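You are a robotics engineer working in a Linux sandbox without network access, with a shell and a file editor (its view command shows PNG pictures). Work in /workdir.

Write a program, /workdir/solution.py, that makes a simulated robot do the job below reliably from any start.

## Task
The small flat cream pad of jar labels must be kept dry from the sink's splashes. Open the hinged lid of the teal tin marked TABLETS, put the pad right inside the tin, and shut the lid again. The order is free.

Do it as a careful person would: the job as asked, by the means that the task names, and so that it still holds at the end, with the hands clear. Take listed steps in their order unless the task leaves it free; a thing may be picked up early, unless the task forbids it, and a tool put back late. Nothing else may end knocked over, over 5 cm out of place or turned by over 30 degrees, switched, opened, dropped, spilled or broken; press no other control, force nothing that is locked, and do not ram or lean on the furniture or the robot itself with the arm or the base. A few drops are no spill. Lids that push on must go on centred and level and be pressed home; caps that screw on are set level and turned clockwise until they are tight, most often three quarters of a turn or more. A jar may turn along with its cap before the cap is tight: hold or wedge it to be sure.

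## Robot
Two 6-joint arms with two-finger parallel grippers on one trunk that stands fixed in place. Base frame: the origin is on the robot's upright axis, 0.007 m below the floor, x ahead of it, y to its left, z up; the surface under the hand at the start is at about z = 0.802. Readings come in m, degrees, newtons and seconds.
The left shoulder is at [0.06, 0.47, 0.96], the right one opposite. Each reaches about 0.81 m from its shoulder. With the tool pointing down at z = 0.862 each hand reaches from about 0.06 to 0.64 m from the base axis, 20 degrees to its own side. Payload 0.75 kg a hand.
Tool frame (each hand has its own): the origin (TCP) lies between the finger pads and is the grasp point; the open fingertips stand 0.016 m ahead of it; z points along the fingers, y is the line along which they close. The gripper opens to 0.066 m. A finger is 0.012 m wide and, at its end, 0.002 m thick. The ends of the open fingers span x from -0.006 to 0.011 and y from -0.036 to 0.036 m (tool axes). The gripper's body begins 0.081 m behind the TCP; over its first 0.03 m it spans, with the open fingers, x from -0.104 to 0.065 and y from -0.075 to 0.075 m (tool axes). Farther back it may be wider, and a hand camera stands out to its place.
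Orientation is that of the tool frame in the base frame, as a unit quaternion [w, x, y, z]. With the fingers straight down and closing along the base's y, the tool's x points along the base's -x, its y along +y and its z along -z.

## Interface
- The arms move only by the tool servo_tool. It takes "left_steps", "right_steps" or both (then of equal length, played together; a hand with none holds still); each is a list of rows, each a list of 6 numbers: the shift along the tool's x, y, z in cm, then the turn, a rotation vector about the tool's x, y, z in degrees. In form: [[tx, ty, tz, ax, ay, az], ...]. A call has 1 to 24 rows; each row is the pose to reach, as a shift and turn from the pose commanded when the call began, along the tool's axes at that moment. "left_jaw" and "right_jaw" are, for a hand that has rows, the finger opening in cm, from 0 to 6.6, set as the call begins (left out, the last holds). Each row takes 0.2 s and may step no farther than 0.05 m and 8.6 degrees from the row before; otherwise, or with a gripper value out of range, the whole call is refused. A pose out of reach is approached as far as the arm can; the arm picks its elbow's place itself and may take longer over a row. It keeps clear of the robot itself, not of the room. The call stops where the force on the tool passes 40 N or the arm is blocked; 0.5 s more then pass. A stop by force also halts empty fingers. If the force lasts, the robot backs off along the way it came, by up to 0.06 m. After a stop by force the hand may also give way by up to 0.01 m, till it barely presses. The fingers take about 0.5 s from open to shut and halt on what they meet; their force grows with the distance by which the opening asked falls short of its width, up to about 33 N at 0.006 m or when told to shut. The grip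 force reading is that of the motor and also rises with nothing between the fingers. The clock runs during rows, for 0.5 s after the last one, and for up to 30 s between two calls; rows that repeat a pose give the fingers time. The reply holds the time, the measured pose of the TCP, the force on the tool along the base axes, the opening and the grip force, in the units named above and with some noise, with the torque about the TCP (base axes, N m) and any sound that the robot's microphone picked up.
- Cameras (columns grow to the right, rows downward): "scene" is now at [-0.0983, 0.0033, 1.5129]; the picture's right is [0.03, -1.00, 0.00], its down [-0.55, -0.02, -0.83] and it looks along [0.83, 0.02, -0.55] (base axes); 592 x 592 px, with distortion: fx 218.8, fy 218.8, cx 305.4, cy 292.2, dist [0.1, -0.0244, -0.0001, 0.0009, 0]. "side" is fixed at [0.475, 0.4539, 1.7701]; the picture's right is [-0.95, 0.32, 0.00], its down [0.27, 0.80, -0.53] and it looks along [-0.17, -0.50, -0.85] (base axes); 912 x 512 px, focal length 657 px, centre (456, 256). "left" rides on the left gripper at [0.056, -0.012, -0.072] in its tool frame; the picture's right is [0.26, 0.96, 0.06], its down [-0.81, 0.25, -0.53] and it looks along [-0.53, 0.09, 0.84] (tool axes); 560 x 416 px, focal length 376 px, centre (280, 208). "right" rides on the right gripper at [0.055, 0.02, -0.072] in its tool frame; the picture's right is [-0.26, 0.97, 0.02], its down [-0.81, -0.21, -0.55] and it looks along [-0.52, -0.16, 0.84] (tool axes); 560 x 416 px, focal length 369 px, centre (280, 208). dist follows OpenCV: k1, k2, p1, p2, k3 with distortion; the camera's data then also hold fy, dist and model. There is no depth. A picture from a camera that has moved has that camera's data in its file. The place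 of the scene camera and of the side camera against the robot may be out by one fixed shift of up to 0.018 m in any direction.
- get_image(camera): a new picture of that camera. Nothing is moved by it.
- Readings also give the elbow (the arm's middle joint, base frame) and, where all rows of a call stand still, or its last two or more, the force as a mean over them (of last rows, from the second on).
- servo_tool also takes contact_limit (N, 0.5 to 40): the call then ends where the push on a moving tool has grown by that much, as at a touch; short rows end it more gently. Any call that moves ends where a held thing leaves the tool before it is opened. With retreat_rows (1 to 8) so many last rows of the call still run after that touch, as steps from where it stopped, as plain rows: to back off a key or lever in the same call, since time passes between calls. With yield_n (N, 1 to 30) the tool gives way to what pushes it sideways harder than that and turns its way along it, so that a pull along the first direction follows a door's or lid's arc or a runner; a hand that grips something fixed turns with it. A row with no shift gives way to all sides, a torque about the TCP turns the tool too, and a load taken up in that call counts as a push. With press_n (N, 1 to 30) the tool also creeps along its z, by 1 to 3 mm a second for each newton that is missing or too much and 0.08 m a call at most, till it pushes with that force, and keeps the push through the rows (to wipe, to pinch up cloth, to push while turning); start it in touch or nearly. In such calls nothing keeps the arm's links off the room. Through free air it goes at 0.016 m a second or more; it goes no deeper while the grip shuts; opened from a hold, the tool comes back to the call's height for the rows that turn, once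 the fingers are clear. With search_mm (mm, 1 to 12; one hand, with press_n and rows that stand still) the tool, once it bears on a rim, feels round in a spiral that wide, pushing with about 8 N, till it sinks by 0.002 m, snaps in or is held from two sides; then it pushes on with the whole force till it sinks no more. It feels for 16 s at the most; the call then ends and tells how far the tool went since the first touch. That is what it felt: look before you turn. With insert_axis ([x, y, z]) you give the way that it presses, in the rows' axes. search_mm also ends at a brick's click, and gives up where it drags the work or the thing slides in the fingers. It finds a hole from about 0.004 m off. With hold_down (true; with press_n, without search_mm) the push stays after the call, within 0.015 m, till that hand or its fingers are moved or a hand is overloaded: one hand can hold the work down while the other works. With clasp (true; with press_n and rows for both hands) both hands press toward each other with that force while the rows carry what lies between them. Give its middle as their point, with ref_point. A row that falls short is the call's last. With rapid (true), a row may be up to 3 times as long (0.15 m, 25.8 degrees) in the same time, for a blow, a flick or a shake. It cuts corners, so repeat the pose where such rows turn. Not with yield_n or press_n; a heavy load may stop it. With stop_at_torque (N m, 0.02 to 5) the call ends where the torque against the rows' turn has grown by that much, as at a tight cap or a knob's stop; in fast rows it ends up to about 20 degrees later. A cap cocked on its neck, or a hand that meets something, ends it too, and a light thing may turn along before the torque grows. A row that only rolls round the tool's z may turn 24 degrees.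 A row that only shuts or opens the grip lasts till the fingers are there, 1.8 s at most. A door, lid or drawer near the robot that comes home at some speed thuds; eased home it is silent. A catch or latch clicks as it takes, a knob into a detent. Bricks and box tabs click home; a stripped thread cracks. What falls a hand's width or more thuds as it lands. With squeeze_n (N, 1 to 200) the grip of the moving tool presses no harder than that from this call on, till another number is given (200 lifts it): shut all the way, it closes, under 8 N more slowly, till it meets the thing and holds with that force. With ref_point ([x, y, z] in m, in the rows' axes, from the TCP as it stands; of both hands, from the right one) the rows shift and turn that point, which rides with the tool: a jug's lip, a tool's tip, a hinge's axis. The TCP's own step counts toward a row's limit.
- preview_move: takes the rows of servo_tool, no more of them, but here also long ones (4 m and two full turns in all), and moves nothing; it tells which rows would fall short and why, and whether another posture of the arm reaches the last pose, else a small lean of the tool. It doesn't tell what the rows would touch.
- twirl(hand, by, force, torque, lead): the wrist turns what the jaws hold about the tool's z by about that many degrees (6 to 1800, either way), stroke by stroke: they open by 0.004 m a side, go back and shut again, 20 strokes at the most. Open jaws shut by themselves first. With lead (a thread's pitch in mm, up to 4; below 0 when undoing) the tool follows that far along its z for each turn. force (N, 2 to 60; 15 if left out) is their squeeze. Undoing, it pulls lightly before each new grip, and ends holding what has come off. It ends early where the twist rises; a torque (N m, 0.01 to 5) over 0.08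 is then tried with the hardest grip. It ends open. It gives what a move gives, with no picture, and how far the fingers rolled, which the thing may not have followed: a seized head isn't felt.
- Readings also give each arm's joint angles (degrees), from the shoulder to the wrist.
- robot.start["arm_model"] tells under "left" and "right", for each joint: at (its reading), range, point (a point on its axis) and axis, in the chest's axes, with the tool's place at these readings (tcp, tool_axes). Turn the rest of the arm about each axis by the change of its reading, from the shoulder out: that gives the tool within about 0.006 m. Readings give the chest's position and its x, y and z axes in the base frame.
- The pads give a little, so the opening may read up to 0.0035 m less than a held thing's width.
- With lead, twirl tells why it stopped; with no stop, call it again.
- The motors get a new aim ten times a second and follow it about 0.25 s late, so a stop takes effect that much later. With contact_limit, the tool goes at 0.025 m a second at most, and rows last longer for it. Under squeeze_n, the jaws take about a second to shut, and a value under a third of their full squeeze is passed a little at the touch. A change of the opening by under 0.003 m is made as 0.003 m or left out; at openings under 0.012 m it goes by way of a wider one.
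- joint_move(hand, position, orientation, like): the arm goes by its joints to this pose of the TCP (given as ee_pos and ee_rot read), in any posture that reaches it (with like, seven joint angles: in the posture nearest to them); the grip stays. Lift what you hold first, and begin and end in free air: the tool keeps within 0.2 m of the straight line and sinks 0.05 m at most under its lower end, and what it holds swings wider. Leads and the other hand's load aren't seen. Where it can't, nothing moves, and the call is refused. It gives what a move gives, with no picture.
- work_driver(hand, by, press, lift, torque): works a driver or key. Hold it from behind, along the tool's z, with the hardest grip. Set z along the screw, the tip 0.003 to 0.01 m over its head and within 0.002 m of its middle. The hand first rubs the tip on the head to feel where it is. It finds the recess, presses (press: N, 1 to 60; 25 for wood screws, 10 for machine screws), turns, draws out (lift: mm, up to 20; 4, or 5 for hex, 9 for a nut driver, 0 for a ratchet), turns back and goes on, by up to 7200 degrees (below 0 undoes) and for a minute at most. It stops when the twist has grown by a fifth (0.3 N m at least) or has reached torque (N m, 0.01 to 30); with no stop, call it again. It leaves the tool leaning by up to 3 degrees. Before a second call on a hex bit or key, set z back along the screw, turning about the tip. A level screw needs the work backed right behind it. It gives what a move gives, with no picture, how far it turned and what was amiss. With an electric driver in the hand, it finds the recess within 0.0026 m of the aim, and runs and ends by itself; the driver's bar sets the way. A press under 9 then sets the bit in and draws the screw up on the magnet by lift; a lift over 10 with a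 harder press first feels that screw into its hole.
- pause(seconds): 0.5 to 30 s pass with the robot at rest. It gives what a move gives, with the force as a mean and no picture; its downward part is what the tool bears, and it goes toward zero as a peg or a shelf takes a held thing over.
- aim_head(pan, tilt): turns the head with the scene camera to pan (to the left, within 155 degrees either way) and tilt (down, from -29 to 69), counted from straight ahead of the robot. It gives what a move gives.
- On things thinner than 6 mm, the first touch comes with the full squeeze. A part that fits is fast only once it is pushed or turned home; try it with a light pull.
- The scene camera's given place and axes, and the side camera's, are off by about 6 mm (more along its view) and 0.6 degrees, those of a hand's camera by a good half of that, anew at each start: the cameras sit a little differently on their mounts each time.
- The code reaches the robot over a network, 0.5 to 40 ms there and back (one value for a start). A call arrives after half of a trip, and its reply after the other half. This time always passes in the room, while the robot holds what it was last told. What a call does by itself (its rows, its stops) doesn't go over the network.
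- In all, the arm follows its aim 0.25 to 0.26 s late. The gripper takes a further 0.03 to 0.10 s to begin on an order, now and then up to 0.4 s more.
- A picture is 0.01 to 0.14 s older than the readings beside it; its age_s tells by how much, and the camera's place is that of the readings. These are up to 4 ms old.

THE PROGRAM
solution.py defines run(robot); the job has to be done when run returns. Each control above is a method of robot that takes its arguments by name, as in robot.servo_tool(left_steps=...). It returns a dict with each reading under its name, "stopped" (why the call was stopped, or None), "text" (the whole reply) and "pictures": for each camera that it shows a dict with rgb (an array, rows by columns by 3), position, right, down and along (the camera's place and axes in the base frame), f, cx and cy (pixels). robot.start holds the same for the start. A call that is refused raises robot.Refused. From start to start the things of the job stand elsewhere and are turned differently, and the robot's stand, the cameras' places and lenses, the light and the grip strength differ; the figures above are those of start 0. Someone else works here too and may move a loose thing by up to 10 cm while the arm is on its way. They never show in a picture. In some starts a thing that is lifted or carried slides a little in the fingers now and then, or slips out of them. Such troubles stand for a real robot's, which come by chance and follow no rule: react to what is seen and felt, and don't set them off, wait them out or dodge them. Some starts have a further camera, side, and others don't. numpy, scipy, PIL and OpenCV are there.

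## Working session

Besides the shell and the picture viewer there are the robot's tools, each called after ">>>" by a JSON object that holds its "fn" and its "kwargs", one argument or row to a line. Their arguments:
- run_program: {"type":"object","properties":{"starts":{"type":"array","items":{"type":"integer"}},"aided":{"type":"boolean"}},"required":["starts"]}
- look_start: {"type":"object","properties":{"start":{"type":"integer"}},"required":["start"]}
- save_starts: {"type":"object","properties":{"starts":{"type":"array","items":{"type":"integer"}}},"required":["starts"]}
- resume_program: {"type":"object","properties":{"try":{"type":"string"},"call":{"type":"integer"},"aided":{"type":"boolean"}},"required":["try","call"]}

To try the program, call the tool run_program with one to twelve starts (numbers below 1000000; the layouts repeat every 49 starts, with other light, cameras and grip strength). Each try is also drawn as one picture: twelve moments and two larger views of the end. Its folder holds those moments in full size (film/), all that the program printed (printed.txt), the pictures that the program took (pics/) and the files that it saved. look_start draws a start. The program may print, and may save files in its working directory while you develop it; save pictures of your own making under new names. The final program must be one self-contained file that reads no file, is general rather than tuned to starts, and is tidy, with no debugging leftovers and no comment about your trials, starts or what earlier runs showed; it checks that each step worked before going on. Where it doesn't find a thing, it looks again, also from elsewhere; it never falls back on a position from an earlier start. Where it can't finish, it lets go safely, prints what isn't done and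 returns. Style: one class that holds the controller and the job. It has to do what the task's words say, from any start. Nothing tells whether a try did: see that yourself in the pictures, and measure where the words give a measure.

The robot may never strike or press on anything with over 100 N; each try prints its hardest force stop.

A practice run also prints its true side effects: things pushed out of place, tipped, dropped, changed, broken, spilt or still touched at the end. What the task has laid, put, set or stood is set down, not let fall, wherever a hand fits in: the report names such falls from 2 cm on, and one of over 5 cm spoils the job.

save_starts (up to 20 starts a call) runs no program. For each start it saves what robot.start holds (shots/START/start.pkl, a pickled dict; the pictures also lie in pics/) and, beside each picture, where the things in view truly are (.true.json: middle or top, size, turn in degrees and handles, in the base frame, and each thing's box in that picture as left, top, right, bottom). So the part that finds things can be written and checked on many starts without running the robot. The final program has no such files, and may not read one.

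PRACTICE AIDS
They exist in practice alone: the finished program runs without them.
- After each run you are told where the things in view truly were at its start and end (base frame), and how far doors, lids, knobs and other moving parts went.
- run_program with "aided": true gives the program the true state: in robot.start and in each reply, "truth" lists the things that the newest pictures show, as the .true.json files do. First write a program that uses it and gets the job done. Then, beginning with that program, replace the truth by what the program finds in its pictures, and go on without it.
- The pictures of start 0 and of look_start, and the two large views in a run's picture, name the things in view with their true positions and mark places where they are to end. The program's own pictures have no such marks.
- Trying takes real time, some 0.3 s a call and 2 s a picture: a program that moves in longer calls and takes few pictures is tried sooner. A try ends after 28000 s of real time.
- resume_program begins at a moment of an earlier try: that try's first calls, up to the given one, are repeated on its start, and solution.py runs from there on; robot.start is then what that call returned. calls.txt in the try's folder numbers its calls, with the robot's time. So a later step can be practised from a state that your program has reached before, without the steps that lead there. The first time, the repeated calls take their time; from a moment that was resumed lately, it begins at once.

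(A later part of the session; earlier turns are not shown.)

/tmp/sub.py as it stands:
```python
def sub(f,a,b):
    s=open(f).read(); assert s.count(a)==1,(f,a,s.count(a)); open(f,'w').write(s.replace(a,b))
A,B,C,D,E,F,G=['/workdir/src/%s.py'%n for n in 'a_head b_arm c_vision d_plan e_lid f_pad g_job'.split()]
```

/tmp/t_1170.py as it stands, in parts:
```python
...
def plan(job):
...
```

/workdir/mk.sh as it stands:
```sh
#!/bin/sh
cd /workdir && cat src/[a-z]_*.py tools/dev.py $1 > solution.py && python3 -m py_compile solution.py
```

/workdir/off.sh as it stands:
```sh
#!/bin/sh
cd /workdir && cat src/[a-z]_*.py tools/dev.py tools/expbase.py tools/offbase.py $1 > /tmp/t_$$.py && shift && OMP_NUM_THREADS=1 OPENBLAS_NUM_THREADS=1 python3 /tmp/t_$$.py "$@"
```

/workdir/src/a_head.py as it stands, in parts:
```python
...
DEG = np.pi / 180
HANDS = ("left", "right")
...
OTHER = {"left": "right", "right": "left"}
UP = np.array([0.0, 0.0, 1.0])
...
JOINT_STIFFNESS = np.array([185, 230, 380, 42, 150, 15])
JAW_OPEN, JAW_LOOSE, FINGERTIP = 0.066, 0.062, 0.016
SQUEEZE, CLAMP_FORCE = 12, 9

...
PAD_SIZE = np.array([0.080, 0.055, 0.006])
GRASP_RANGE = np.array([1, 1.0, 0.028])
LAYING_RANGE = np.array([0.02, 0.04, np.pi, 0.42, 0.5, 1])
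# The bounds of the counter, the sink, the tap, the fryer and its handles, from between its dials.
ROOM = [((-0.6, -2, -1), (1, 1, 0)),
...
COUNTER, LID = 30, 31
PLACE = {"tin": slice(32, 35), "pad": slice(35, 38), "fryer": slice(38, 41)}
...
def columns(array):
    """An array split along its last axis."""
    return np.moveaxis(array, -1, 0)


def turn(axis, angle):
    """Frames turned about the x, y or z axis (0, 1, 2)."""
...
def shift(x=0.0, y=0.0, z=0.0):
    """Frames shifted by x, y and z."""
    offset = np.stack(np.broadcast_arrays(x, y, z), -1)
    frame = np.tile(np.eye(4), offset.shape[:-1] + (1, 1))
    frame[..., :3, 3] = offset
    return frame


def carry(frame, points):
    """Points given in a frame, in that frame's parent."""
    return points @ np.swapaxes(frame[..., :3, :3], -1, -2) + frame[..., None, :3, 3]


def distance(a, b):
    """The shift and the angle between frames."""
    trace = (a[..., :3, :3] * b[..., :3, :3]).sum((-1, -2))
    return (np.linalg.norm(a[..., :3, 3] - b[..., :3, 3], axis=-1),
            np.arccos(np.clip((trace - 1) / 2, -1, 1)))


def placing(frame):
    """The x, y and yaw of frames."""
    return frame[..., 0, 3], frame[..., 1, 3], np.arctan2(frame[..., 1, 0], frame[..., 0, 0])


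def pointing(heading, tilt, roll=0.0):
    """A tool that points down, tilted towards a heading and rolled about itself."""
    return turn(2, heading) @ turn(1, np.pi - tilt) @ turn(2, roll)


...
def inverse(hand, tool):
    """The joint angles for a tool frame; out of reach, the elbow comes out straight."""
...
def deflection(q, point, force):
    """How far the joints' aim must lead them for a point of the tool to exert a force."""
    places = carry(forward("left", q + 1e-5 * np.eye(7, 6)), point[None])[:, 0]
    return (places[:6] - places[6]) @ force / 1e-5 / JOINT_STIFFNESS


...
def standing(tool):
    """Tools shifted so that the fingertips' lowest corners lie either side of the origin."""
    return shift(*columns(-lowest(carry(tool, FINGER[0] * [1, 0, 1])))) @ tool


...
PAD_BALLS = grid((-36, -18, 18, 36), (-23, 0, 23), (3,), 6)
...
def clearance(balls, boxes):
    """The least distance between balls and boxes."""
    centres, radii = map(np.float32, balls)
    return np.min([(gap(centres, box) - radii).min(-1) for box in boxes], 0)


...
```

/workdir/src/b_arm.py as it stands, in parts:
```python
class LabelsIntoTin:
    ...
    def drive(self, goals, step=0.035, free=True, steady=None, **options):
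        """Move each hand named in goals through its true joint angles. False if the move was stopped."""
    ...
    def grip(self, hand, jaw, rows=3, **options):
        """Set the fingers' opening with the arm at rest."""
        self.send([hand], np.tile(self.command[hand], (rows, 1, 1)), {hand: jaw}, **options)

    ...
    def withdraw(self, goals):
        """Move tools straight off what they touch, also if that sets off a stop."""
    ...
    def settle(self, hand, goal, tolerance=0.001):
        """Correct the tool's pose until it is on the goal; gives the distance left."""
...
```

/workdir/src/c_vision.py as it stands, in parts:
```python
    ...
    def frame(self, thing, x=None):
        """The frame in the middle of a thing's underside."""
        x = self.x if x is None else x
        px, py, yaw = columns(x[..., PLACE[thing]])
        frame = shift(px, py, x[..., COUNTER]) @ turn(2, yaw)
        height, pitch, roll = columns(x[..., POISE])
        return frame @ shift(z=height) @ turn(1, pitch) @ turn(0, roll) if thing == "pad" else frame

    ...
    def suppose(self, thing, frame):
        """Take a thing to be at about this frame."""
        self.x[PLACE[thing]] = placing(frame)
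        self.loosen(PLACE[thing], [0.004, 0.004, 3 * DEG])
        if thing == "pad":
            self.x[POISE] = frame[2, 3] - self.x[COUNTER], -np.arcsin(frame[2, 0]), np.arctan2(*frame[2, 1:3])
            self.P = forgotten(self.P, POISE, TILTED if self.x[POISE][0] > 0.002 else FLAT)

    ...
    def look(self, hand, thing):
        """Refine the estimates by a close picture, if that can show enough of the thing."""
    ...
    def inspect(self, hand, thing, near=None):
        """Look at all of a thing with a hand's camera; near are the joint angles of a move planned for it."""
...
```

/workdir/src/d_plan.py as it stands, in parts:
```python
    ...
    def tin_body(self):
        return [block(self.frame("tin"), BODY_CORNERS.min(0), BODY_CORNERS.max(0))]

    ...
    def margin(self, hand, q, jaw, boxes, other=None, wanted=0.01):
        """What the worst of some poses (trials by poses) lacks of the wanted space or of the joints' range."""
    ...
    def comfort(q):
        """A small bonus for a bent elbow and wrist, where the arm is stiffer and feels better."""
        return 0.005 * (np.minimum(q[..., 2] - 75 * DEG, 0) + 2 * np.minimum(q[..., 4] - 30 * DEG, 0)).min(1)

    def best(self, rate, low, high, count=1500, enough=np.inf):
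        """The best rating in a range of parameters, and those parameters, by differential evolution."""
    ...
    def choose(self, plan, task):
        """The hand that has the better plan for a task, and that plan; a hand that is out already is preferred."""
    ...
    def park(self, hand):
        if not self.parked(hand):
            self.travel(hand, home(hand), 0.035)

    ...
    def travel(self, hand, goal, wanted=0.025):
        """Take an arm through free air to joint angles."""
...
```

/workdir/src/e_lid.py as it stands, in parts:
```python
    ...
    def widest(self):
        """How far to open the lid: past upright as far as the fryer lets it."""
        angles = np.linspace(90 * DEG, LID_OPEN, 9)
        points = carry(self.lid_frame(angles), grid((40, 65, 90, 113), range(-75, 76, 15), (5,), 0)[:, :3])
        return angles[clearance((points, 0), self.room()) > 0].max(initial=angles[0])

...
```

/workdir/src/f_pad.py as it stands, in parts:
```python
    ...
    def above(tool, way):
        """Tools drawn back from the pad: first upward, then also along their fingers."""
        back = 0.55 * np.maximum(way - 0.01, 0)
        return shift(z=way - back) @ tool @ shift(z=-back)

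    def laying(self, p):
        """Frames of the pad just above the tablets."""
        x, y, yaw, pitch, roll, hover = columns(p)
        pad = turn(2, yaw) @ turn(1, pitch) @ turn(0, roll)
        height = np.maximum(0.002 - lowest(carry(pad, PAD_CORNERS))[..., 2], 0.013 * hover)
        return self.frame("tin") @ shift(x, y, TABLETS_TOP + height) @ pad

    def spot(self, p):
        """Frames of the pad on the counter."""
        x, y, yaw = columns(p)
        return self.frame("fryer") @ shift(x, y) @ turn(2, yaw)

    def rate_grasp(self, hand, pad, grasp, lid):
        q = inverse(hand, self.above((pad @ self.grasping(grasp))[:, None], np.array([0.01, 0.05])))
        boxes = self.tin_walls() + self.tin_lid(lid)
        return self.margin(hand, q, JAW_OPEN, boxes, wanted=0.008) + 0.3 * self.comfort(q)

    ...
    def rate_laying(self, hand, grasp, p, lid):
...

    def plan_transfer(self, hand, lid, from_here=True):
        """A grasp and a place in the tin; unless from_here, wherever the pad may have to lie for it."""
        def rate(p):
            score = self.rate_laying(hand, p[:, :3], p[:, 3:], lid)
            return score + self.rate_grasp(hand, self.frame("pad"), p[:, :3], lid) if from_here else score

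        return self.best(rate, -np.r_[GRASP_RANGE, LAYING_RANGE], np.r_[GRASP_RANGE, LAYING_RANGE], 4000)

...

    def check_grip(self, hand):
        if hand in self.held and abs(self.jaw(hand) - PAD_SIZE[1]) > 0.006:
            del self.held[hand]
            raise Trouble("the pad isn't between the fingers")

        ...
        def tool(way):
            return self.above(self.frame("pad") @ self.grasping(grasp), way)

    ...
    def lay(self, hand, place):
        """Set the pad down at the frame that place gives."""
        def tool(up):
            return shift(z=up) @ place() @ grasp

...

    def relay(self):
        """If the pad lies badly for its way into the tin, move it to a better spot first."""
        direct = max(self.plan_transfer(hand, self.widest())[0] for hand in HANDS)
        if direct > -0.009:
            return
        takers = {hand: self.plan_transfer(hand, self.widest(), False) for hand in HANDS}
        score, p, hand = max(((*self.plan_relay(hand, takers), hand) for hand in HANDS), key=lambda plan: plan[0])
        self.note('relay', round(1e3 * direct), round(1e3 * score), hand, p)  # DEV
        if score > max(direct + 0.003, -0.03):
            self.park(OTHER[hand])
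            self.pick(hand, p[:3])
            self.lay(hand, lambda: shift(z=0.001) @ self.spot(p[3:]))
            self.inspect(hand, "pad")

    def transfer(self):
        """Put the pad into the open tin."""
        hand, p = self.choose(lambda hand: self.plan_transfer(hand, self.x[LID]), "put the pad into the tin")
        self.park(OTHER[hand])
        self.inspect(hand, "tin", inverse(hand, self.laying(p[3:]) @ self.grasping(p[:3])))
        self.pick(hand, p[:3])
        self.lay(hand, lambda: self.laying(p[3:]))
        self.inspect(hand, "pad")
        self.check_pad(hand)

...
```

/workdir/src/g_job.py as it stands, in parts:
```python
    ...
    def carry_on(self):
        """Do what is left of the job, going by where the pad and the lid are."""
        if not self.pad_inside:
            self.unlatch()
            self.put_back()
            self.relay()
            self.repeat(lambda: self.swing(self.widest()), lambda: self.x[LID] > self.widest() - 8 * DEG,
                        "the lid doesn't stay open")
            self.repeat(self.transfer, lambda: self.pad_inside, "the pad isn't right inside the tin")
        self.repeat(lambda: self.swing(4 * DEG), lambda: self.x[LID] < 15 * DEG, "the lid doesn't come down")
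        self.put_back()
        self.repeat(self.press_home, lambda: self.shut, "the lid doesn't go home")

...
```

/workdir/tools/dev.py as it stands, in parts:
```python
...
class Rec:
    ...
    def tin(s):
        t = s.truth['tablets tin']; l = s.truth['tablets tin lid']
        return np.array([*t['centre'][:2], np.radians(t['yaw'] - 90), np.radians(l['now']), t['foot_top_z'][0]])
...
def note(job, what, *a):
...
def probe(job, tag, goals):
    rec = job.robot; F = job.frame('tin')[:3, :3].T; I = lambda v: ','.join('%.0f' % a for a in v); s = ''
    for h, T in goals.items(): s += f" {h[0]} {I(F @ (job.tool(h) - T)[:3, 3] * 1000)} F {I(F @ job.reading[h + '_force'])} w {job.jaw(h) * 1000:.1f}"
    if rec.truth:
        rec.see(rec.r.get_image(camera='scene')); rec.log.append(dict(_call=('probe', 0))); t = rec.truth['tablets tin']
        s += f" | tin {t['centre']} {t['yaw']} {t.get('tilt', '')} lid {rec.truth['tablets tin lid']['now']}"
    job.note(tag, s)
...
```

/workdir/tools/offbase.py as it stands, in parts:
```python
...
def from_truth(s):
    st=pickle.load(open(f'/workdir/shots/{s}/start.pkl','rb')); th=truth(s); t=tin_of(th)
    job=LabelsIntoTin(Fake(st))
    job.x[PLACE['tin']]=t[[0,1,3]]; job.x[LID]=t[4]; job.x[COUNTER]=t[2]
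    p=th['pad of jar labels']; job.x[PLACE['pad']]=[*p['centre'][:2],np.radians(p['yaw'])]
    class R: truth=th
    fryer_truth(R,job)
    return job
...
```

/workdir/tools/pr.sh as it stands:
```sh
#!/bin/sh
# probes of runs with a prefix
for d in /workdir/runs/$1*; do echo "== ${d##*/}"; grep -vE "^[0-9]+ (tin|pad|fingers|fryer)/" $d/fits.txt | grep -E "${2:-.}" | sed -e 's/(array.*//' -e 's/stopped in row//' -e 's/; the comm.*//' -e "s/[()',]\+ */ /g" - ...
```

```bash
cd /workdir && cp src/f_pad.py tools/f_pad_relay.txt && cat > /tmp/p.py <<'EOF'
exec(open('/tmp/sub.py').read())
s=open(F).read()
a=s.index('    def spot(self, p):'); b=s.index('    def rate_grasp')
s=s[:a]+'''    def pad_way(self, spot):
        """Frames under the pad on its straight way to spots (x, y, yaw) on the counter."""
        back = placing(np.linalg.inv(self.frame("fryer")) @ self.frame("pad")) - spot
        back[..., 2] = (back[..., 2] + np.pi / 2) % np.pi - np.pi / 2
        x, y, yaw = columns(np.linspace(spot + back, spot, 6, axis=-2))
        return self.frame("fryer") @ shift(x, y) @ turn(2, yaw)

    def sliding(self, p, way):
        """Tools whose half-open fingertips stand on the pad along its way."""
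        along, across, heading, tilt = columns(p[..., None, :])
        x, y = columns(PAD_SIZE[:2] / 2 - 0.008 - JAW_SLIDING / 2 * np.abs(turn(2, heading)[..., :2, 1]))
        spot = (np.linalg.inv(way[0]) @ self.frame("pad") @ shift(along * x, across * y, PAD_SIZE[2]))[..., :3, 3]
        return way @ shift(*columns(spot)) @ standing(pointing(heading, tilt))

'''+s[b:]
a=s.index('    def plan_transfer'); b=s.index('    def check_grip')
s=s[:a]+'''    def plan_transfer(self, hand, lid):
        """A grasp and a place in the tin."""
        def rate(p):
            grasp = p[:, :3]
            return self.rate_grasp(hand, self.frame("pad"), grasp, lid) + self.rate_laying(hand, grasp, p[:, 3:], lid)

        return self.best(rate, -TRANSFER_RANGE, TRANSFER_RANGE, 4000)

    def plan_spot(self, hand):
        """A spot that the pad can slide to, and from where a hand can put it into the tin."""
        def rate(p):
            way, grasp = self.pad_way(p[:, :3]), p[:, 3:6]
            free = clearance((carry(way, PAD_BALLS[:, :3]), PAD_BALLS[:, 3]), self.tin_body())
            return (self.rate_grasp(hand, way[:, -1], grasp, lid) + self.rate_laying(hand, grasp, p[:, 6:], lid)
                    + (free - np.linspace(0, 0.015, 6))[:, 1:].min(1, initial=0)
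                    - 0.01 * distance(way[:, 0], way[:, -1])[0])

        lid = self.widest()
        score, p = self.best(rate, [-0.225, -0.16, -np.pi, *-TRANSFER_RANGE], [-0.06, 0.15, np.pi, *TRANSFER_RANGE], 6000)
        return score, p[:3]

    def plan_slide(self, hand, spot):
        def rate(p):
            tools = self.sliding(p, self.pad_way(spot))[:, [0, *range(6), 5]]
            q = inverse(hand, self.above(tools, np.array([0.04] + [0] * 6 + [0.04])))
            return (self.margin(hand, q, JAW_SLIDING, self.tin(), wanted=0.005) + 0.3 * self.comfort(q)
                    - 0.001 * (p[:, :2] ** 2).sum(1) - 0.01 * p[:, 3] ** 4)

        return self.best(rate, [-1, -1, -np.pi, -0.65], [1, 1, np.pi, 0.75], 800)

'''+s[b:]
a=s.index('    def relay'); b=s.index('    def transfer')
s=s[:a]+'''    def slide(self, spot):
        """Slide the pad to a spot on the counter with two fingertips on its top."""
        def tools():
            return self.sliding(p, self.pad_way(spot))

        hand, p = self.choose(lambda hand: self.plan_slide(hand, spot), "slide the pad")
        self.park(OTHER[hand])
        self.inspect(hand, "pad", inverse(hand, tools()[0]))
        self.travel(hand, inverse(hand, self.above(tools()[0], 0.04)))
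        self.look(hand, "pad")
        self.grip(hand, JAW_SLIDING)
        self.settle(hand, shift(z=0.006) @ tools()[0], 0.002)
        path = [q + deflection(q, FINGERTIP * UP, -SLIDING_FORCE * UP) for q in inverse(hand, tools())]
        self.drive({hand: path[:1] * 2 + path}, 0.006, free=False)
        self.probe('slid', {hand: tools()[-1]})  # DEV
        self.suppose("pad", self.pad_way(spot)[distance(tools(), self.tool(hand))[0].argmin()])
        for way in (0.01, 0.03):
            self.withdraw({hand: self.above(self.tool(hand), way)})
        self.grip(hand, JAW_OPEN)
        self.inspect(hand, "pad")

    def arrange(self):
        """If the pad lies badly for its way into the tin, slide it to a better spot first."""
        for _ in range(2):
            direct = max(self.plan_transfer(hand, self.widest())[0] for hand in HANDS)
            if direct > -0.012:
                return
            score, spot = max(map(self.plan_spot, HANDS), key=lambda plan: plan[0])
            self.note('arrange', round(1e3 * direct), round(1e3 * score), spot)  # DEV
            if score < direct + 0.005:
                return
            self.slide(spot)

'''+s[b:]
open(F,'w').write(s)
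sub(A,'''GRASP_RANGE = np.array([1, 1.0, 0.028])
LAYING_RANGE = np.array([0.02, 0.04, np.pi, 0.42, 0.5, 1])
''','''TRANSFER_RANGE = np.array([1, 1.0, 0.028, 0.02, 0.04, np.pi, 0.42, 0.5, 1])
''')
sub(A,'''JAW_OPEN, JAW_LOOSE, FINGERTIP = 0.066, 0.062, 0.016
SQUEEZE, CLAMP_FORCE = 12, 9''','''JAW_OPEN, JAW_LOOSE, JAW_SLIDING, FINGERTIP = 0.066, 0.062, 0.032, 0.016
SQUEEZE, CLAMP_FORCE, SLIDING_FORCE = 12, 9, 12''')
sub(G,'self.relay()','self.arrange()')
sub(F,'''        self.lay(hand, lambda: self.laying(p[3:]))
''','''        self.lay(hand, lambda: self.laying(p[3:]))
        self.suppose("pad", self.laying(p[3:] * [1, 1, 1, 0, 0, 0]))
''')
EOF
python3 /tmp/p.py && cat > /tmp/h.py <<'EOF'
for s in sys.argv[1:]:
    job=from_truth(int(s.rstrip('m'))); job.joints=home; t0=time.time()
    if 'm' in s: job.x[PLACE['pad']]=[.608,.1,-104*DEG]; job.x[LID]=98*DEG
    d=[job.plan_transfer(h,job.widest())[0] for h in HANDS]; t=[job.plan_spot(h) for h in HANDS]
    spot=max(t,key=lambda p:p[0])[1]; sl=[job.plan_slide(h,spot) for h in HANDS]
    print(s,'direct',np.round(np.array(d)*1e3),'spot',[round(a[0]*1e3) for a in t],np.round(placing(np.linalg.inv(job.frame('fryer'))@job.frame('pad')),2),'>',np.round(spot,2),'slide',[round(a[0]*1e3) for a in sl],np.round(sl[0][1],2),'%.0fs'%(time.time()-t0),flush=True)
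EOF
(./off.sh /tmp/h.py 8m 5 6 8 14 20 3 > /tmp/o1 &  ./off.sh /tmp/h.py 27 30 38 42 45 47 34 > /tmp/o2; wait); cat /tmp/o1 /tmp/o2
```

```text
8m direct [-145. -128.] spot [-21, -6] [-0.07  0.02 -1.82] > [-0.22  0.02 -2.4 ] slide [-3, -125] [-0.12 -0.83  1.58  0.65] 9s
5 direct [ -16. -132.] spot [-18, -7] [-0.18  0.11 -1.2 ] > [-0.22  0.03 -2.39] slide [0, -125] [0.02 0.01 1.3  0.36] 12s
6 direct [ -19. -144.] spot [-9, -47] [-0.12 -0.01 -1.6 ] > [-0.16 -0.01 -3.14] slide [0, -125] [0.1  0.01 1.77 0.38] 13s
8 direct [-46. -52.] spot [-21, -5] [-0.16  0.03 -1.85] > [-0.22 -0.01 -2.64] slide [-1, -125] [-0.02 -0.08  1.23  0.4 ] 11s
14 direct [ -20. -129.] spot [-20, -9] [-0.08  0.02  3.02] > [-0.22 -0.05 -2.7 ] slide [-1, -125] [ 0.26  0.05  0.23 -0.43] 10s
20 direct [ -15. -126.] spot [-12, -27] [-0.09  0.02 -0.68] > [-0.17  0.06  2.14] slide [-2, -104] [-0.4  -0.06 -2.78  0.49] 9s
3 direct [ -11. -126.] spot [-12, -6] [-0.17  0.11  0.09] > [-0.22  0.01 -2.71] slide [0, -125] [ 0.07  0.13 -1.49 -0.3 ] 10s
27 direct [ -22. -130.] spot [-20, -6] [-0.15  0.04  2.69] > [-0.22 -0.01 -2.66] slide [-1, -80] [ 0.1  -0.03  2.59  0.4 ] 13s
30 direct [-45. -16.] spot [-10, -5] [-0.14  0.04  0.83] > [-0.22  0.07 -2.92] slide [0, -24] [-0.01  0.17  1.62  0.38] 16s
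38 direct [-61. -14.] spot [-11, -7] [-0.19 -0.05  0.28] > [-0.22 -0.02 -0.01] slide [-1, -1] [ 0.01  0.05 -1.89  0.39] 10s
42 direct [ -21. -128.] spot [-4, -27] [-0.09  0.08 -2.13] > [-0.16  0.09  0.29] slide [-2, -125] [ 0.8  -0.15  2.9  -0.6 ] 11s
45 direct [ -22. -127.] spot [-4, -6] [-0.1   0.07  0.83] > [-0.16  0.08 -1.03] slide [-4, -125] [-0.65  0.91  1.57  0.67] 10s
47 direct [ -20. -127.] spot [-20, -4] [-0.18  0.05 -0.13] > [-0.21  0.02 -2.38] slide [0, -11] [0.06 0.06 2.05 0.32] 14s
34 direct [ -12. -129.] spot [-15, -5] [-0.2   0.04 -1.26] > [-0.22 -0.04 -2.38] slide [0, -125] [ 0.   -0.03  1.59  0.36] 10s
```

```bash
cd /workdir && ./mk.sh
```

```text
(no output)
```

>>> {"fn": "run_program", "kwargs": {
  "starts": [8,5,42,47],
  "aided": true
}}

```text
start 8: the program ran to its end; ended at 650 s after 377 calls; force stops 3, the hardest at 41 N; side effects: none; picture: runs/051_start8/film.png
truly, at the start (base frame, m): tablets tin lid middle [0.517, -0.067, 0.968], turned to -0.0 degrees (shut 0.0, open 100.0); pad of jar labels middle [0.524, 0.116, 0.918], turned -106.0 degrees; tablets tin middle [0.516, -0.066, 0.94], turned 54.0 degrees
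truly, at the end (base frame, m): tablets tin lid middle [0.525, -0.059, 0.968], turned to -0.0 degrees (shut 0.0, open 100.0); pad of jar labels middle [0.534, -0.066, 0.975], turned -95.0 degrees; tablets tin middle [0.524, -0.059, 0.94], turned 56.0 degrees
truly, parts that move: tablets tin lid turns from 0 (shut) to 100 (open) degrees: -0 at the start, -0 to 98.2 on the way, -0 at the end; right fryer dial turns from 0 (shut) to 240 (open) degrees: 0 at the start, 0 to 0 on the way, 0 at the end; right fryer drawer slides from 0 (shut) to 200 (open) mm: -0 at the start, -0 to -0 on the way, 0 at the end; left fryer dial turns from 0 (shut) to 240 (open) degrees: 0 at the start, 0 to 0 on the way, 0 at the end; left fryer drawer slides from 0 (shut) to 200 (open) mm: 0 at the start, 0 to 0 on the way, 0 at the end; dishwasher door turns from 0 (shut) to 88 (open) degrees: -0 at the start, -0 to -0 on the way, -0 at the end
Trouble: no hand can put the pad into the tin.
Trouble: no hand can put the pad into the tin.
Trouble: no hand can put the pad into the tin.
Trouble: the right arm was stopped on its way.

start 5: the program ran to its end; ended at 220 s after 109 calls; force stops 0; side effects: none; picture: runs/051_start5/film.png
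truly, at the start (base frame, m): tablets tin lid middle [0.488, -0.15, 0.987], turned to 14.1 degrees (shut 0.0, open 100.0); pad of jar labels middle [0.5, 0.191, 0.922], turned -69.0 degrees; tablets tin middle [0.49, -0.15, 0.944], turned 91.0 degrees; dishwasher tablet middle [0.466, -0.101, 0.931], turned -180.0 degrees; dishwasher tablet middle [0.514, -0.149, 0.931], turned -175.0 degrees; dishwasher tablet middle [0.515, -0.103, 0.931], turned -178.0 degrees; dishwasher tablet middle [0.513, -0.196, 0.931], turned -174.0 degrees
truly, at the end (base frame, m): tablets tin lid middle [0.491, -0.149, 0.973], turned to -0.0 degrees (shut 0.0, open 100.0); pad of jar labels middle [0.494, -0.154, 0.941], turned -57.0 degrees; tablets tin middle [0.491, -0.149, 0.944], turned 91.0 degrees; dishwasher tablet middle [0.466, -0.198, 0.931], turned -180.0 degrees; dishwasher tablet middle [0.514, -0.196, 0.931], turned -174.0 degrees; dishwasher tablet middle [0.466, -0.15, 0.931], turned -174.0 degrees
truly, parts that move: tablets tin lid turns from 0 (shut) to 100 (open) degrees: 14.1 at the start, -0 to 97.2 on the way, -0 at the end; right fryer dial turns from 0 (shut) to 240 (open) degrees: 0 at the start, 0 to 0 on the way, 0 at the end; right fryer drawer slides from 0 (shut) to 200 (open) mm: 0 at the start, 0 to 0 on the way, 0 at the end; left fryer dial turns from 0 (shut) to 240 (open) degrees: 0 at the start, 0 to 0 on the way, 0 at the end; left fryer drawer slides from 0 (shut) to 200 (open) mm: 0 at the start, 0 to 0 on the way, 0 at the end; dishwasher door turns from 0 (shut) to 88 (open) degrees: -0 at the start, -0 to -0 on the way, -0 at the end

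start 42: the program ran to its end; ended at 373 s after 227 calls; force stops 0; side effects: none; picture: runs/051_start42/film.png
truly, at the start (base frame, m): tablets tin lid middle [0.516, 0.046, 0.955], turned to -0.0 degrees (shut 0.0, open 100.0); pad of jar labels middle [0.54, 0.267, 0.904], turned -117.0 degrees; tablets tin middle [0.516, 0.046, 0.926], turned -66.0 degrees; right fryer dial middle [0.64, 0.105, 1.149], turned to 0.0 degrees (shut 0.0, open 240.0); left fryer dial middle [0.625, 0.279, 1.149], turned to 0.0 degrees (shut 0.0, open 240.0)
truly, at the end (base frame, m): tablets tin lid middle [0.507, 0.037, 0.955], turned to -0.0 degrees (shut 0.0, open 100.0); pad of jar labels middle [0.507, 0.038, 0.923], turned 5.0 degrees; tablets tin middle [0.508, 0.038, 0.926], turned -74.0 degrees; left fryer dial middle [0.625, 0.279, 1.149], turned to 0.0 degrees (shut 0.0, open 240.0)
truly, parts that move: tablets tin lid turns from 0 (shut) to 100 (open) degrees: -0 at the start, -0 to 90.2 on the way, -0 at the end; right fryer dial turns from 0 (shut) to 240 (open) degrees: 0 at the start, 0 to 0 on the way, 0 at the end; left fryer dial turns from 0 (shut) to 240 (open) degrees: 0 at the start, 0 to 0 on the way, 0 at the end; right fryer drawer slides from 0 (shut) to 200 (open) mm: -0 at the start, -0 to -0 on the way, 0 at the end; left fryer drawer slides from 0 (shut) to 200 (open) mm: 0 at the start, 0 to 0 on the way, 0 at the end; dishwasher door turns from 0 (shut) to 88 (open) degrees: -0 at the start, -0 to -0 on the way, -0 at the end
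Trouble: no hand can release the catch.

start 47: the program ran to its end; ended at 294 s after 160 calls; force stops 2, the hardest at 42 N; side effects: none; picture: runs/051_start47/film.png
truly, at the start (base frame, m): tablets tin lid middle [0.452, -0.089, 0.956], turned to -0.0 degrees (shut 0.0, open 100.0); pad of jar labels middle [0.423, 0.13, 0.906], turned -8.0 degrees; tablets tin middle [0.451, -0.089, 0.928], turned 55.0 degrees; left fryer dial middle [0.6, 0.162, 1.15], turned to 0.0 degrees (shut 0.0, open 240.0); right fryer dial middle [0.599, -0.013, 1.15], turned to 0.0 degrees (shut 0.0, open 240.0); left fryer drawer middle [0.642, 0.162, 0.979], slid to 0.0 (shut 0.0, open 0.2); right fryer drawer middle [0.641, -0.013, 0.979], slid to 0.0 (shut 0.0, open 0.2)
truly, at the end (base frame, m): tablets tin lid middle [0.451, -0.092, 0.956], turned to -0.0 degrees (shut 0.0, open 100.0); pad of jar labels middle [0.428, -0.116, 0.963], turned -39.0 degrees; tablets tin middle [0.45, -0.091, 0.928], turned 55.0 degrees
truly, parts that move: tablets tin lid turns from 0 (shut) to 100 (open) degrees: -0 at the start, -0 to 98.5 on the way, -0 at the end; left fryer dial turns from 0 (shut) to 240 (open) degrees: 0 at the start, 0 to 0 on the way, 0 at the end; right fryer dial turns from 0 (shut) to 240 (open) degrees: 0 at the start, 0 to 0 on the way, 0 at the end; left fryer drawer slides from 0 (shut) to 200 (open) mm: 0 at the start, 0 to 0 on the way, 0 at the end; right fryer drawer slides from 0 (shut) to 200 (open) mm: 0 at the start, 0 to 0 on the way, 0 at the end; dishwasher door turns from 0 (shut) to 88 (open) degrees: -0 at the start, -0 to -0 on the way, -0 at the end
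Trouble: the tin isn't where it was seen.
```

```bash
cd /workdir && cut -c1-170 runs/051_start47/fits.txt | sed -e 's/(array.*//' | tail -62
```

```text
33 tin/right [0.43, 0.47, 0.42] at 0.455 -0.083 -33 z0 0.906 lid -0.4 rel [-0. -4.  1.]
39 ('lift', 0.012)  r -0,-0,-0 F 0,1,-15 w 65.9 l 0,1,-10 F -3,-2,25 w 18.9 | tin [0.452, -0.089, 0.928] 55.0 0 lid 0.1
41 ('lift', 0.02)  r -0,-1,10 F 0,-1,-13 w 65.9 l 0,1,-9 F -8,-0,26 w 18.3 | tin [0.452, -0.09, 0.928] 55.0 0 lid 5.0
51 tin/right [0.78, 0.77, 0.78] at 0.454 -0.086 -34 z0 0.906 lid 5.4 rel [ 2.  6. -0.]
51 tin/right [0.78, 0.78] at 0.454 -0.086 -35 z0 0.906 lid 5.3 rel [ 0.  0. -0.]
51 arrange -20 -4 [-0.2031  0.0197 -2.4133]
51 slide the pad left [0, -11] 
54 pad/left [0.88] at 0.419 0.126 173 z0 0.906 lid 5.4 poise [-0.  0. -0.] rel [-3. -0.  1.]
56 pad/left [0.98] at 0.419 0.127 173 z0 0.906 lid 5.4 poise [-0.  0. -0.] rel [-0.  3.  2.]
61 slid  l -2,3,-11 F -18,7,4 w 31.2 | tin [0.452, -0.09, 0.928] 55.0 0 lid 5.7
66 pad/left [0.02, 0.02, 0.02] at 0.403 0.106 -149 z0 0.906 lid 5.4 poise [ 0.  0. -0.] rel [ 2.  1. -0.]
66 pad/left [1.0] at 0.442 0.173 171 z0 0.906 lid 5.4 poise [-0. -0.  0.] rel [ 57. 106.   2.]
68 pad/left [1.0] at 0.444 0.174 171 z0 0.906 lid 5.4 poise [-0. -0.  0.] rel [ 1. -0. -2.]
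68 arrange -20 -4 [-0.2241  0.012  -2.3091]
68 slide the pad left [0, -125] 
70 pad/left [0.95] at 0.442 0.174 171 z0 0.907 lid 5.4 poise [-0. -0. -0.] rel [ 1.  2. -1.]
72 pad/left [0.98] at 0.442 0.175 172 z0 0.907 lid 5.4 poise [ 0. -0. -0.] rel [-1.  3.  2.]
78 slid  l -1,5,-8 F -14,9,4 w 32.8 | tin [0.452, -0.09, 0.928] 55.0 0 lid 5.7
83 pad/left [0.07, 0.1, 0.09] at 0.380 0.095 -133 z0 0.906 lid 5.4 poise [ 0.  0. -0.] rel [12.  3. -1.]
83 pad/left [1.0] at 0.392 0.132 4 z0 0.907 lid 5.4 poise [ 0.  0. -0.] rel [-97.  57.   1.]
85 pad/left [1.0] at 0.393 0.133 4 z0 0.907 lid 5.4 poise [ 0.  0. -0.] rel [-1.  0. -1.]
85 swing the lid right [-11, 0] 
88 tin/right [0.61, 0.61, 0.63] at 0.453 -0.086 -34 z0 0.907 lid 5.5 rel [ 1. -2. -0.]
88 tin/right [0.49, 0.61] at 0.453 -0.086 -34 z0 0.907 lid 5.6 rel [1. 0. 0.]
90 tin/right [0.59, 0.59, 0.59] at 0.454 -0.086 -34 z0 0.907 lid 5.6 rel [-1. -1. -1.]
95 swung  r 0,0,-1 F 7,18,2 w 65.9 | tin [0.452, -0.09, 0.928] 55.0 0 lid 98.5
98 tin/right [0.8, 0.81, 0.8] at 0.453 -0.085 -36 z0 0.907 lid 97.3 rel [4. 3. 3.]
98 put the pad into the tin left [-20, -127] 
101 tin/left [0.9] at 0.450 -0.085 -35 z0 0.907 lid 97.7 rel [ 2.  9. -0.]
103 pad/left [1.0] at 0.396 0.137 4 z0 0.907 lid 97.8 poise [ 0.  0. -0.] rel [-4. -3. -0.]
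105 pad/left [0.99] at 0.395 0.138 4 z0 0.907 lid 97.7 poise [ 0.  0. -0.] rel [3. 0. 5.]
107 pad/left [0.99] at 0.395 0.139 4 z0 0.906 lid 97.8 poise [-0.  0. -0.] rel [-1.  0.  0.]
110 down  l -0,0,-0 F 2,-2,6 w 65.9 | tin [0.452, -0.09, 0.928] 55.0 0 lid 98.5
112 grip  l 0,1,-1 F 2,-4,7 w 54.2 | tin [0.452, -0.09, 0.928] 55.0 0 lid 98.5
116 STOP stopped in row 4 (left hand): the force on the tool passed its limit a [3.1, -6.9, 2.3] [0.2, -0.1, 1.2]
119 STOP stopped in row 8 (left hand): the force on the tool passed its limit a [-1.7, 2.9, -0.3] [-0.4, -0.5, 0.6]
119 heard: click
121 lay  l 1,1,28 F -6,4,13 w 54.3 | tin [0.45, -0.091, 0.928] 55.0 0 lid -0.0
127 pad/left [1.0] at 0.429 -0.099 -36 z0 0.905 lid 97.7 poise [25.  2. -0.] rel [ -1.  -5. -40.]
128 tin/left [0.29, 0.31, 0.34] at 0.449 -0.085 -35 z0 0.906 lid 97.5 rel [ 1. -3. 14.]
128 inside True [49. 52. 33.]
128 swing the lid left [-1, 0] 
131 tin/left [0.41, 0.25, 0.39] at 0.447 -0.084 -35 z0 0.905 lid 97.4 rel [12.  3. 18.]
131 tin/left [0.45, 0.3] at 0.444 -0.055 56 z0 0.905 lid 11.9 rel [214.  70.   1.]
131 TROUBLE the tin isn't where it was seen
135 fryer/scene [0.73, 0.73, 0.73] at 0.600 0.078 -1 z0 0.905 lid 97.7
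135 fryer/scene [0.52, 0.53] at 0.610 0.075 -2 z0 0.905 lid 97.7
135 tin/scene [0.56, 0.55, 0.56] at 0.450 -0.087 -35 z0 0.905 lid 97.9
135 tin/scene [0.87, 0.89] at 0.450 -0.086 -36 z0 0.905 lid -0.7
137 tin/right [0.74, 0.74, 0.74] at 0.450 -0.087 -35 z0 0.905 lid -0.6 rel [-1.  2. -2.]
137 tin/right [0.21, 0.74] at 0.451 -0.087 -35 z0 0.905 lid -0.6 rel [-0. -0. -0.]
137 press the lid right [-9, -1] 
139 tin/right [0.78, 0.77, 0.78] at 0.450 -0.087 -35 z0 0.905 lid -0.7 rel [-1. -0. -0.]
144 5  r 1,1,4 F -2,-1,11 w 0.0 | tin [0.45, -0.091, 0.928] 55.0 0 lid -0.0
146 10  r 1,1,4 F -3,-6,11 w 0.0 | tin [0.45, -0.091, 0.928] 55.0 0 lid -0.0
148 15  r 1,0,4 F 2,5,22 w 0.0 | tin [0.45, -0.091, 0.928] 55.0 0 lid -0.0
150 20  r 1,-0,3 F 2,5,26 w 0.0 | tin [0.45, -0.091, 0.928] 55.0 0 lid -0.0
152 25  r 1,-0,3 F 2,8,33 w 0.0 | tin [0.45, -0.091, 0.928] 55.0 0 lid -0.0
154 30  r 1,-0,3 F 1,4,35 w 0.0 | tin [0.45, -0.091, 0.928] 55.0 0 lid -0.0
158 tin/right [0.69, 0.7, 0.75] at 0.446 -0.088 -35 z0 0.905 lid -3.3 rel [ 2.  4. -0.]
158 tin/right [0.35, 0.75] at 0.445 -0.088 -35 z0 0.905 lid -3.3 rel [1. 0. 0.]
161 calls 479 s cpu 67
```

View /workdir/runs/051_start47/film.png

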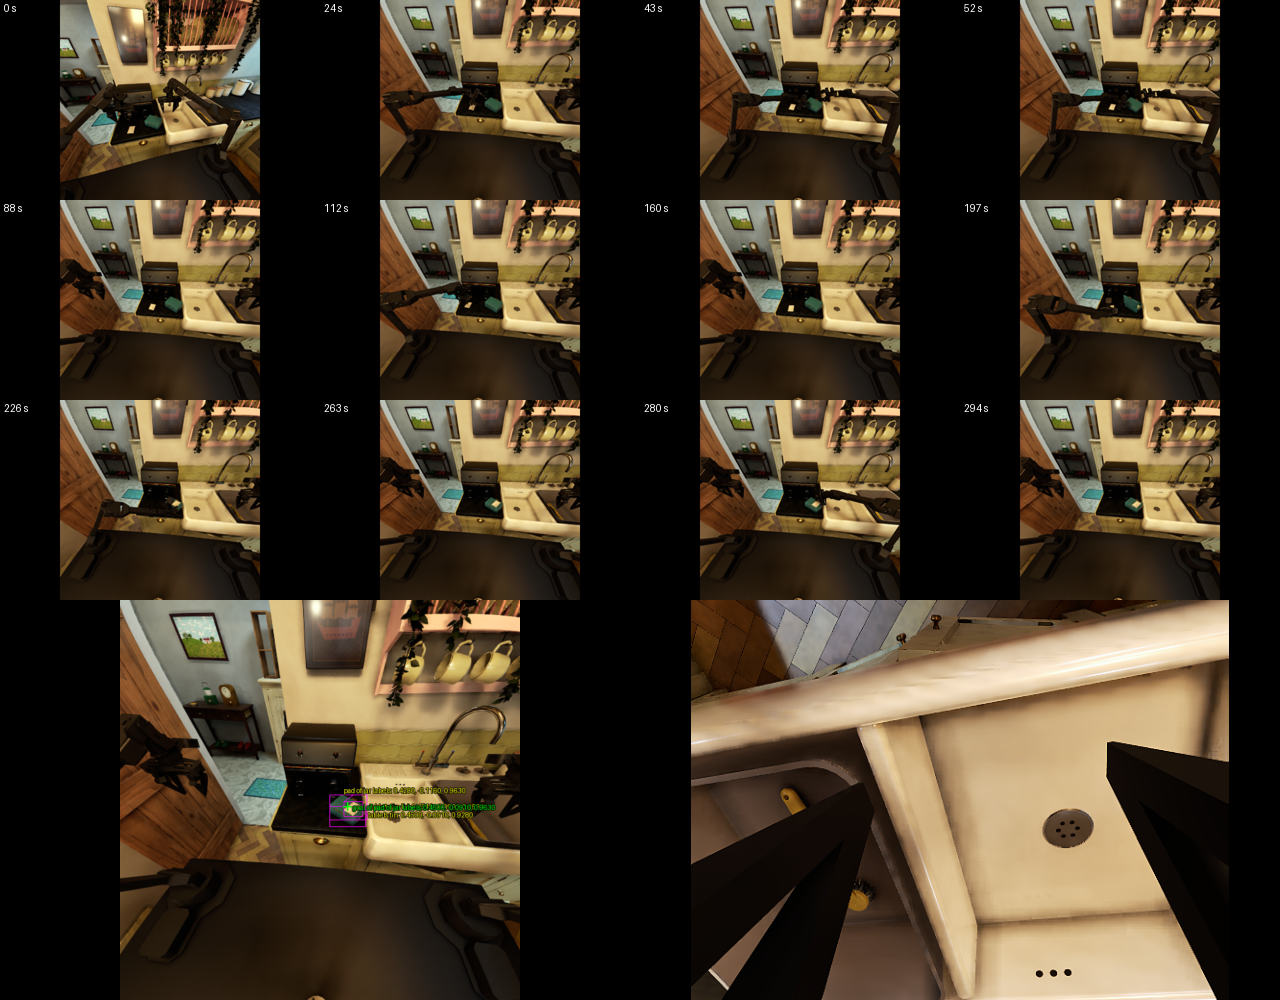

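```bash
cd /workdir && cat tools/lg.py; python3 tools/lg.py 051_start47 left 113 122; tools/pr.sh 051_start8 | sed -n '22,80p'
```

```text
import sys,pickle,numpy as np
L=pickle.load(open(f'/workdir/runs/{sys.argv[1]}/log.pkl','rb')); h=sys.argv[2]
for i in range(int(sys.argv[3]),min(len(L),int(sys.argv[4])+1)):
    r=L[i]; n,k=r['_call']
    if h+'_ee_pos' in r: print(i,n[:5],len(k.get(h+'_steps',[])),{a:b for a,b in k.items() if 'steps' not in a},r['time_s'],r[h+'_ee_pos'],r[h+'_force'],r[h+'_gripper_width'],r[h+'_grasp_force'],r['stopped'] or '')
    else: print(i,n)
113 servo 2 {} 202.0 [0.3687, 0.1299, 0.9322] [-1.5, 1.7, -8.9] 0.0542 11.7 
114 servo 4 {} 203.3 [0.351, 0.129, 0.9611] [0.9, 1.6, -10.1] 0.0542 12.3 
115 servo 24 {} 212.2 [0.3997, -0.0785, 1.0782] [-6.4, 18.4, 2.6] 0.0543 12.5 
116 servo 4 {} 213.8 [0.4117, -0.0874, 1.0786] [3.1, -6.9, 2.3] 0.0542 12.0 stopped in row 4 (left hand): the force on the tool passed its limit at 40 N (the readings are from after the stop); the commanded pose is now the measured one
117 servo 9 {} 219.6 [0.4025, -0.0878, 1.0882] [-6.3, 24.3, 29.3] 0.0545 11.0 
118 get_image
119 servo 12 {} 221.7 [0.4024, -0.0909, 1.0465] [-1.7, 2.9, -0.3] 0.0543 11.4 stopped in row 8 (left hand): the force on the tool passed its limit at 42 N (the readings are from after the stop); the commanded pose is now the measured one
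120 servo 18 {} 225.9 [0.3996, -0.0953, 0.9721] [-2.6, 6.6, 13.3] 0.0543 11.6 
121 probe
122 servo 3 {'left_jaw': 6.2} 227.3 [0.3988, -0.0959, 0.9719] [-0.7, 5.0, 11.3] 0.0623 0.0 
104 lift 0.012 r 2 -0 -0 F 1 -4 -18 w 66.0 l 0 -5 -0 F 5 16 10 w 15.7 | tin [0.479 -0.18 0.94] -2.0 0 lid 0.2
106 lift 0.02 r 1 0 14 F 1 -3 -10 w 66.0 l 0 -5 1 F 2 15 12 w 15.7 | tin [0.479 -0.18 0.94] -2.0 0 lid 7.1
108 STOP 6 left hand : the held thing left the tool
116 drag -4 1.0 { left : array [ 2. 0.35 -0.7 1.1 1. 0. ] right : array [ 2. 0.35 -1.3 0.7 1. 0. ] }
133 dragged l -2 -2 -0 F -2 2 5 w 66.0 r 0 -2 3 F 6 4 9 w 66.0 | tin [0.479 -0.18 0.94] -2.0 0 lid 7.7
135 dragged l -2 -2 -2 F -32 -10 1 w 66.0 r 0 -1 3 F 18 -15 -0 w 66.0 | tin [0.479 -0.18 0.94] -2.0 0 lid 7.7
138 dragged l -2 -7 -1 F -21 -16 2 w 66.0 r -3 -3 3 F 15 -15 -6 w 66.0 | tin [0.512 -0.057 0.94] 57.0 0 lid 6.9
141 arrange -21 -8 [-0.2222 0.0627 0.4734]
141 slide the pad left [-1 -125] 
154 slid l 3 15 -1 F -13 5 10 w 32.9 | tin [0.508 -0.057 0.94] 55.0 0 lid 7.1
161 arrange -26 -6 [-0.2222 0.0459 -2.7192]
161 slide the pad left [-1 -12] 
170 slid l 6 13 -0 F -7 6 13 w 31.1 | tin [0.508 -0.057 0.94] 55.0 0 lid 7.1
177 swing the lid right [-8 0] 
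187 swung r -0 2 -0 F 8 17 1 w 66.0 | tin [0.508 -0.057 0.94] 55.0 0 lid 98.1
190 put the pad into the tin right [-36 -35] 
190 TROUBLE no hand can put the pad into the tin
199 inside False [137. 152. 6.]
199 arrange -40 -20 [-0.1979 0.0667 3.0672]
199 slide the pad left [-1 -125] 
211 slid l 1 -3 1 F -14 -3 10 w 32.0 | tin [0.508 -0.057 0.94] 55.0 0 lid 98.2
216 arrange -37 -23 [-0.1321 0.1104 0.1145]
216 slide the pad left [-1 -125] 
226 slid l -0 -17 0 F -20 -10 9 w 32.8 | tin [0.508 -0.057 0.94] 55.0 0 lid 98.2
233 put the pad into the tin right [-126 -36] 
233 TROUBLE no hand can put the pad into the tin
242 inside False [129. 187. 6.]
242 arrange -35 -6 [-0.2206 0.0483 -2.7185]
242 slide the pad left [-1 -73] 
252 slid l 4 13 -0 F -13 6 9 w 31.2 | tin [0.508 -0.057 0.94] 55.0 0 lid 98.2
259 arrange -30 -20 [-0.1921 0.0751 3.0067]
259 slide the pad left [-1 -125] 
270 slid l 2 -4 1 F -15 -4 10 w 32.1 | tin [0.508 -0.057 0.94] 55.0 0 lid 98.2
275 put the pad into the tin right [-92 -35] 
275 TROUBLE no hand can put the pad into the tin
284 inside False [139. 165. 6.]
284 arrange -31 -14 [-0.225 0.0365 -2.7823]
284 slide the pad left [-1 -27] 
294 slid l 4 14 -0 F -14 6 10 w 31.3 | tin [0.508 -0.057 0.94] 55.0 0 lid 98.2
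299 arrange -31 -14 [-0.2202 0.0541 0.5466]
299 slide the pad left [-1 -14] 
308 slid l 1 5 1 F 17 -0 6 w 31.6 | tin [0.508 -0.057 0.94] 55.0 0 lid 98.2
313 put the pad into the tin right [-60 -24] 
327 down r 1 0 1 F -4 4 6 w 66.0 | tin [0.511 -0.058 0.94] 56.0 0 lid 76.6
329 grip r 1 1 1 F -2 4 5 w 54.3 | tin [0.511 -0.059 0.94] 56.0 0 lid 75.0
338 lay r 1 2 16 F 4 8 17 w 54.3 | tin [0.512 -0.059 0.94] 56.0 0 lid 0.8
339 heard: click
344 inside True [42. 50. 43.]
344 swing the lid right [-1 0] 
347 STOP 11 right hand : the force on the tool passed its limit [1.6 -0.4 5.3] [-1.5 -3.1 -1.6]
348 STOP 4 right hand : the force on the tool passed its limit [0.5 1.2 3.7] [-7.8 -4.0 0.0]
349 STOP 4 right hand : the force on the tool passed its limit [1.4 0.1 4.2] [-7.2 -4.1 -1.1]
349 TROUBLE the right arm was stopped on its way
355 press the lid right [-11 -3] 
361 5 r 0 2 3 F -1 2 10 w 0.0 | tin [0.525 -0.058 0.94] 57.0 0 lid -0.0
363 10 r 0 1 3 F 1 7 15 w 0.0 | tin [0.525 -0.058 0.94] 57.0 0 lid -0.0
365 15 r 0 1 3 F 5 14 23 w 0.0 | tin [0.525 -0.058 0.94] 57.0 0 lid -0.0
367 20 r 1 1 3 F 5 16 31 w 0.0 | tin [0.525 -0.058 0.94] 57.0 0 lid -0.0
369 25 r 1 1 3 F -0 2 28 w 0.0 | tin [0.525 -0.058 0.94] 57.0 0 lid -0.0
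```

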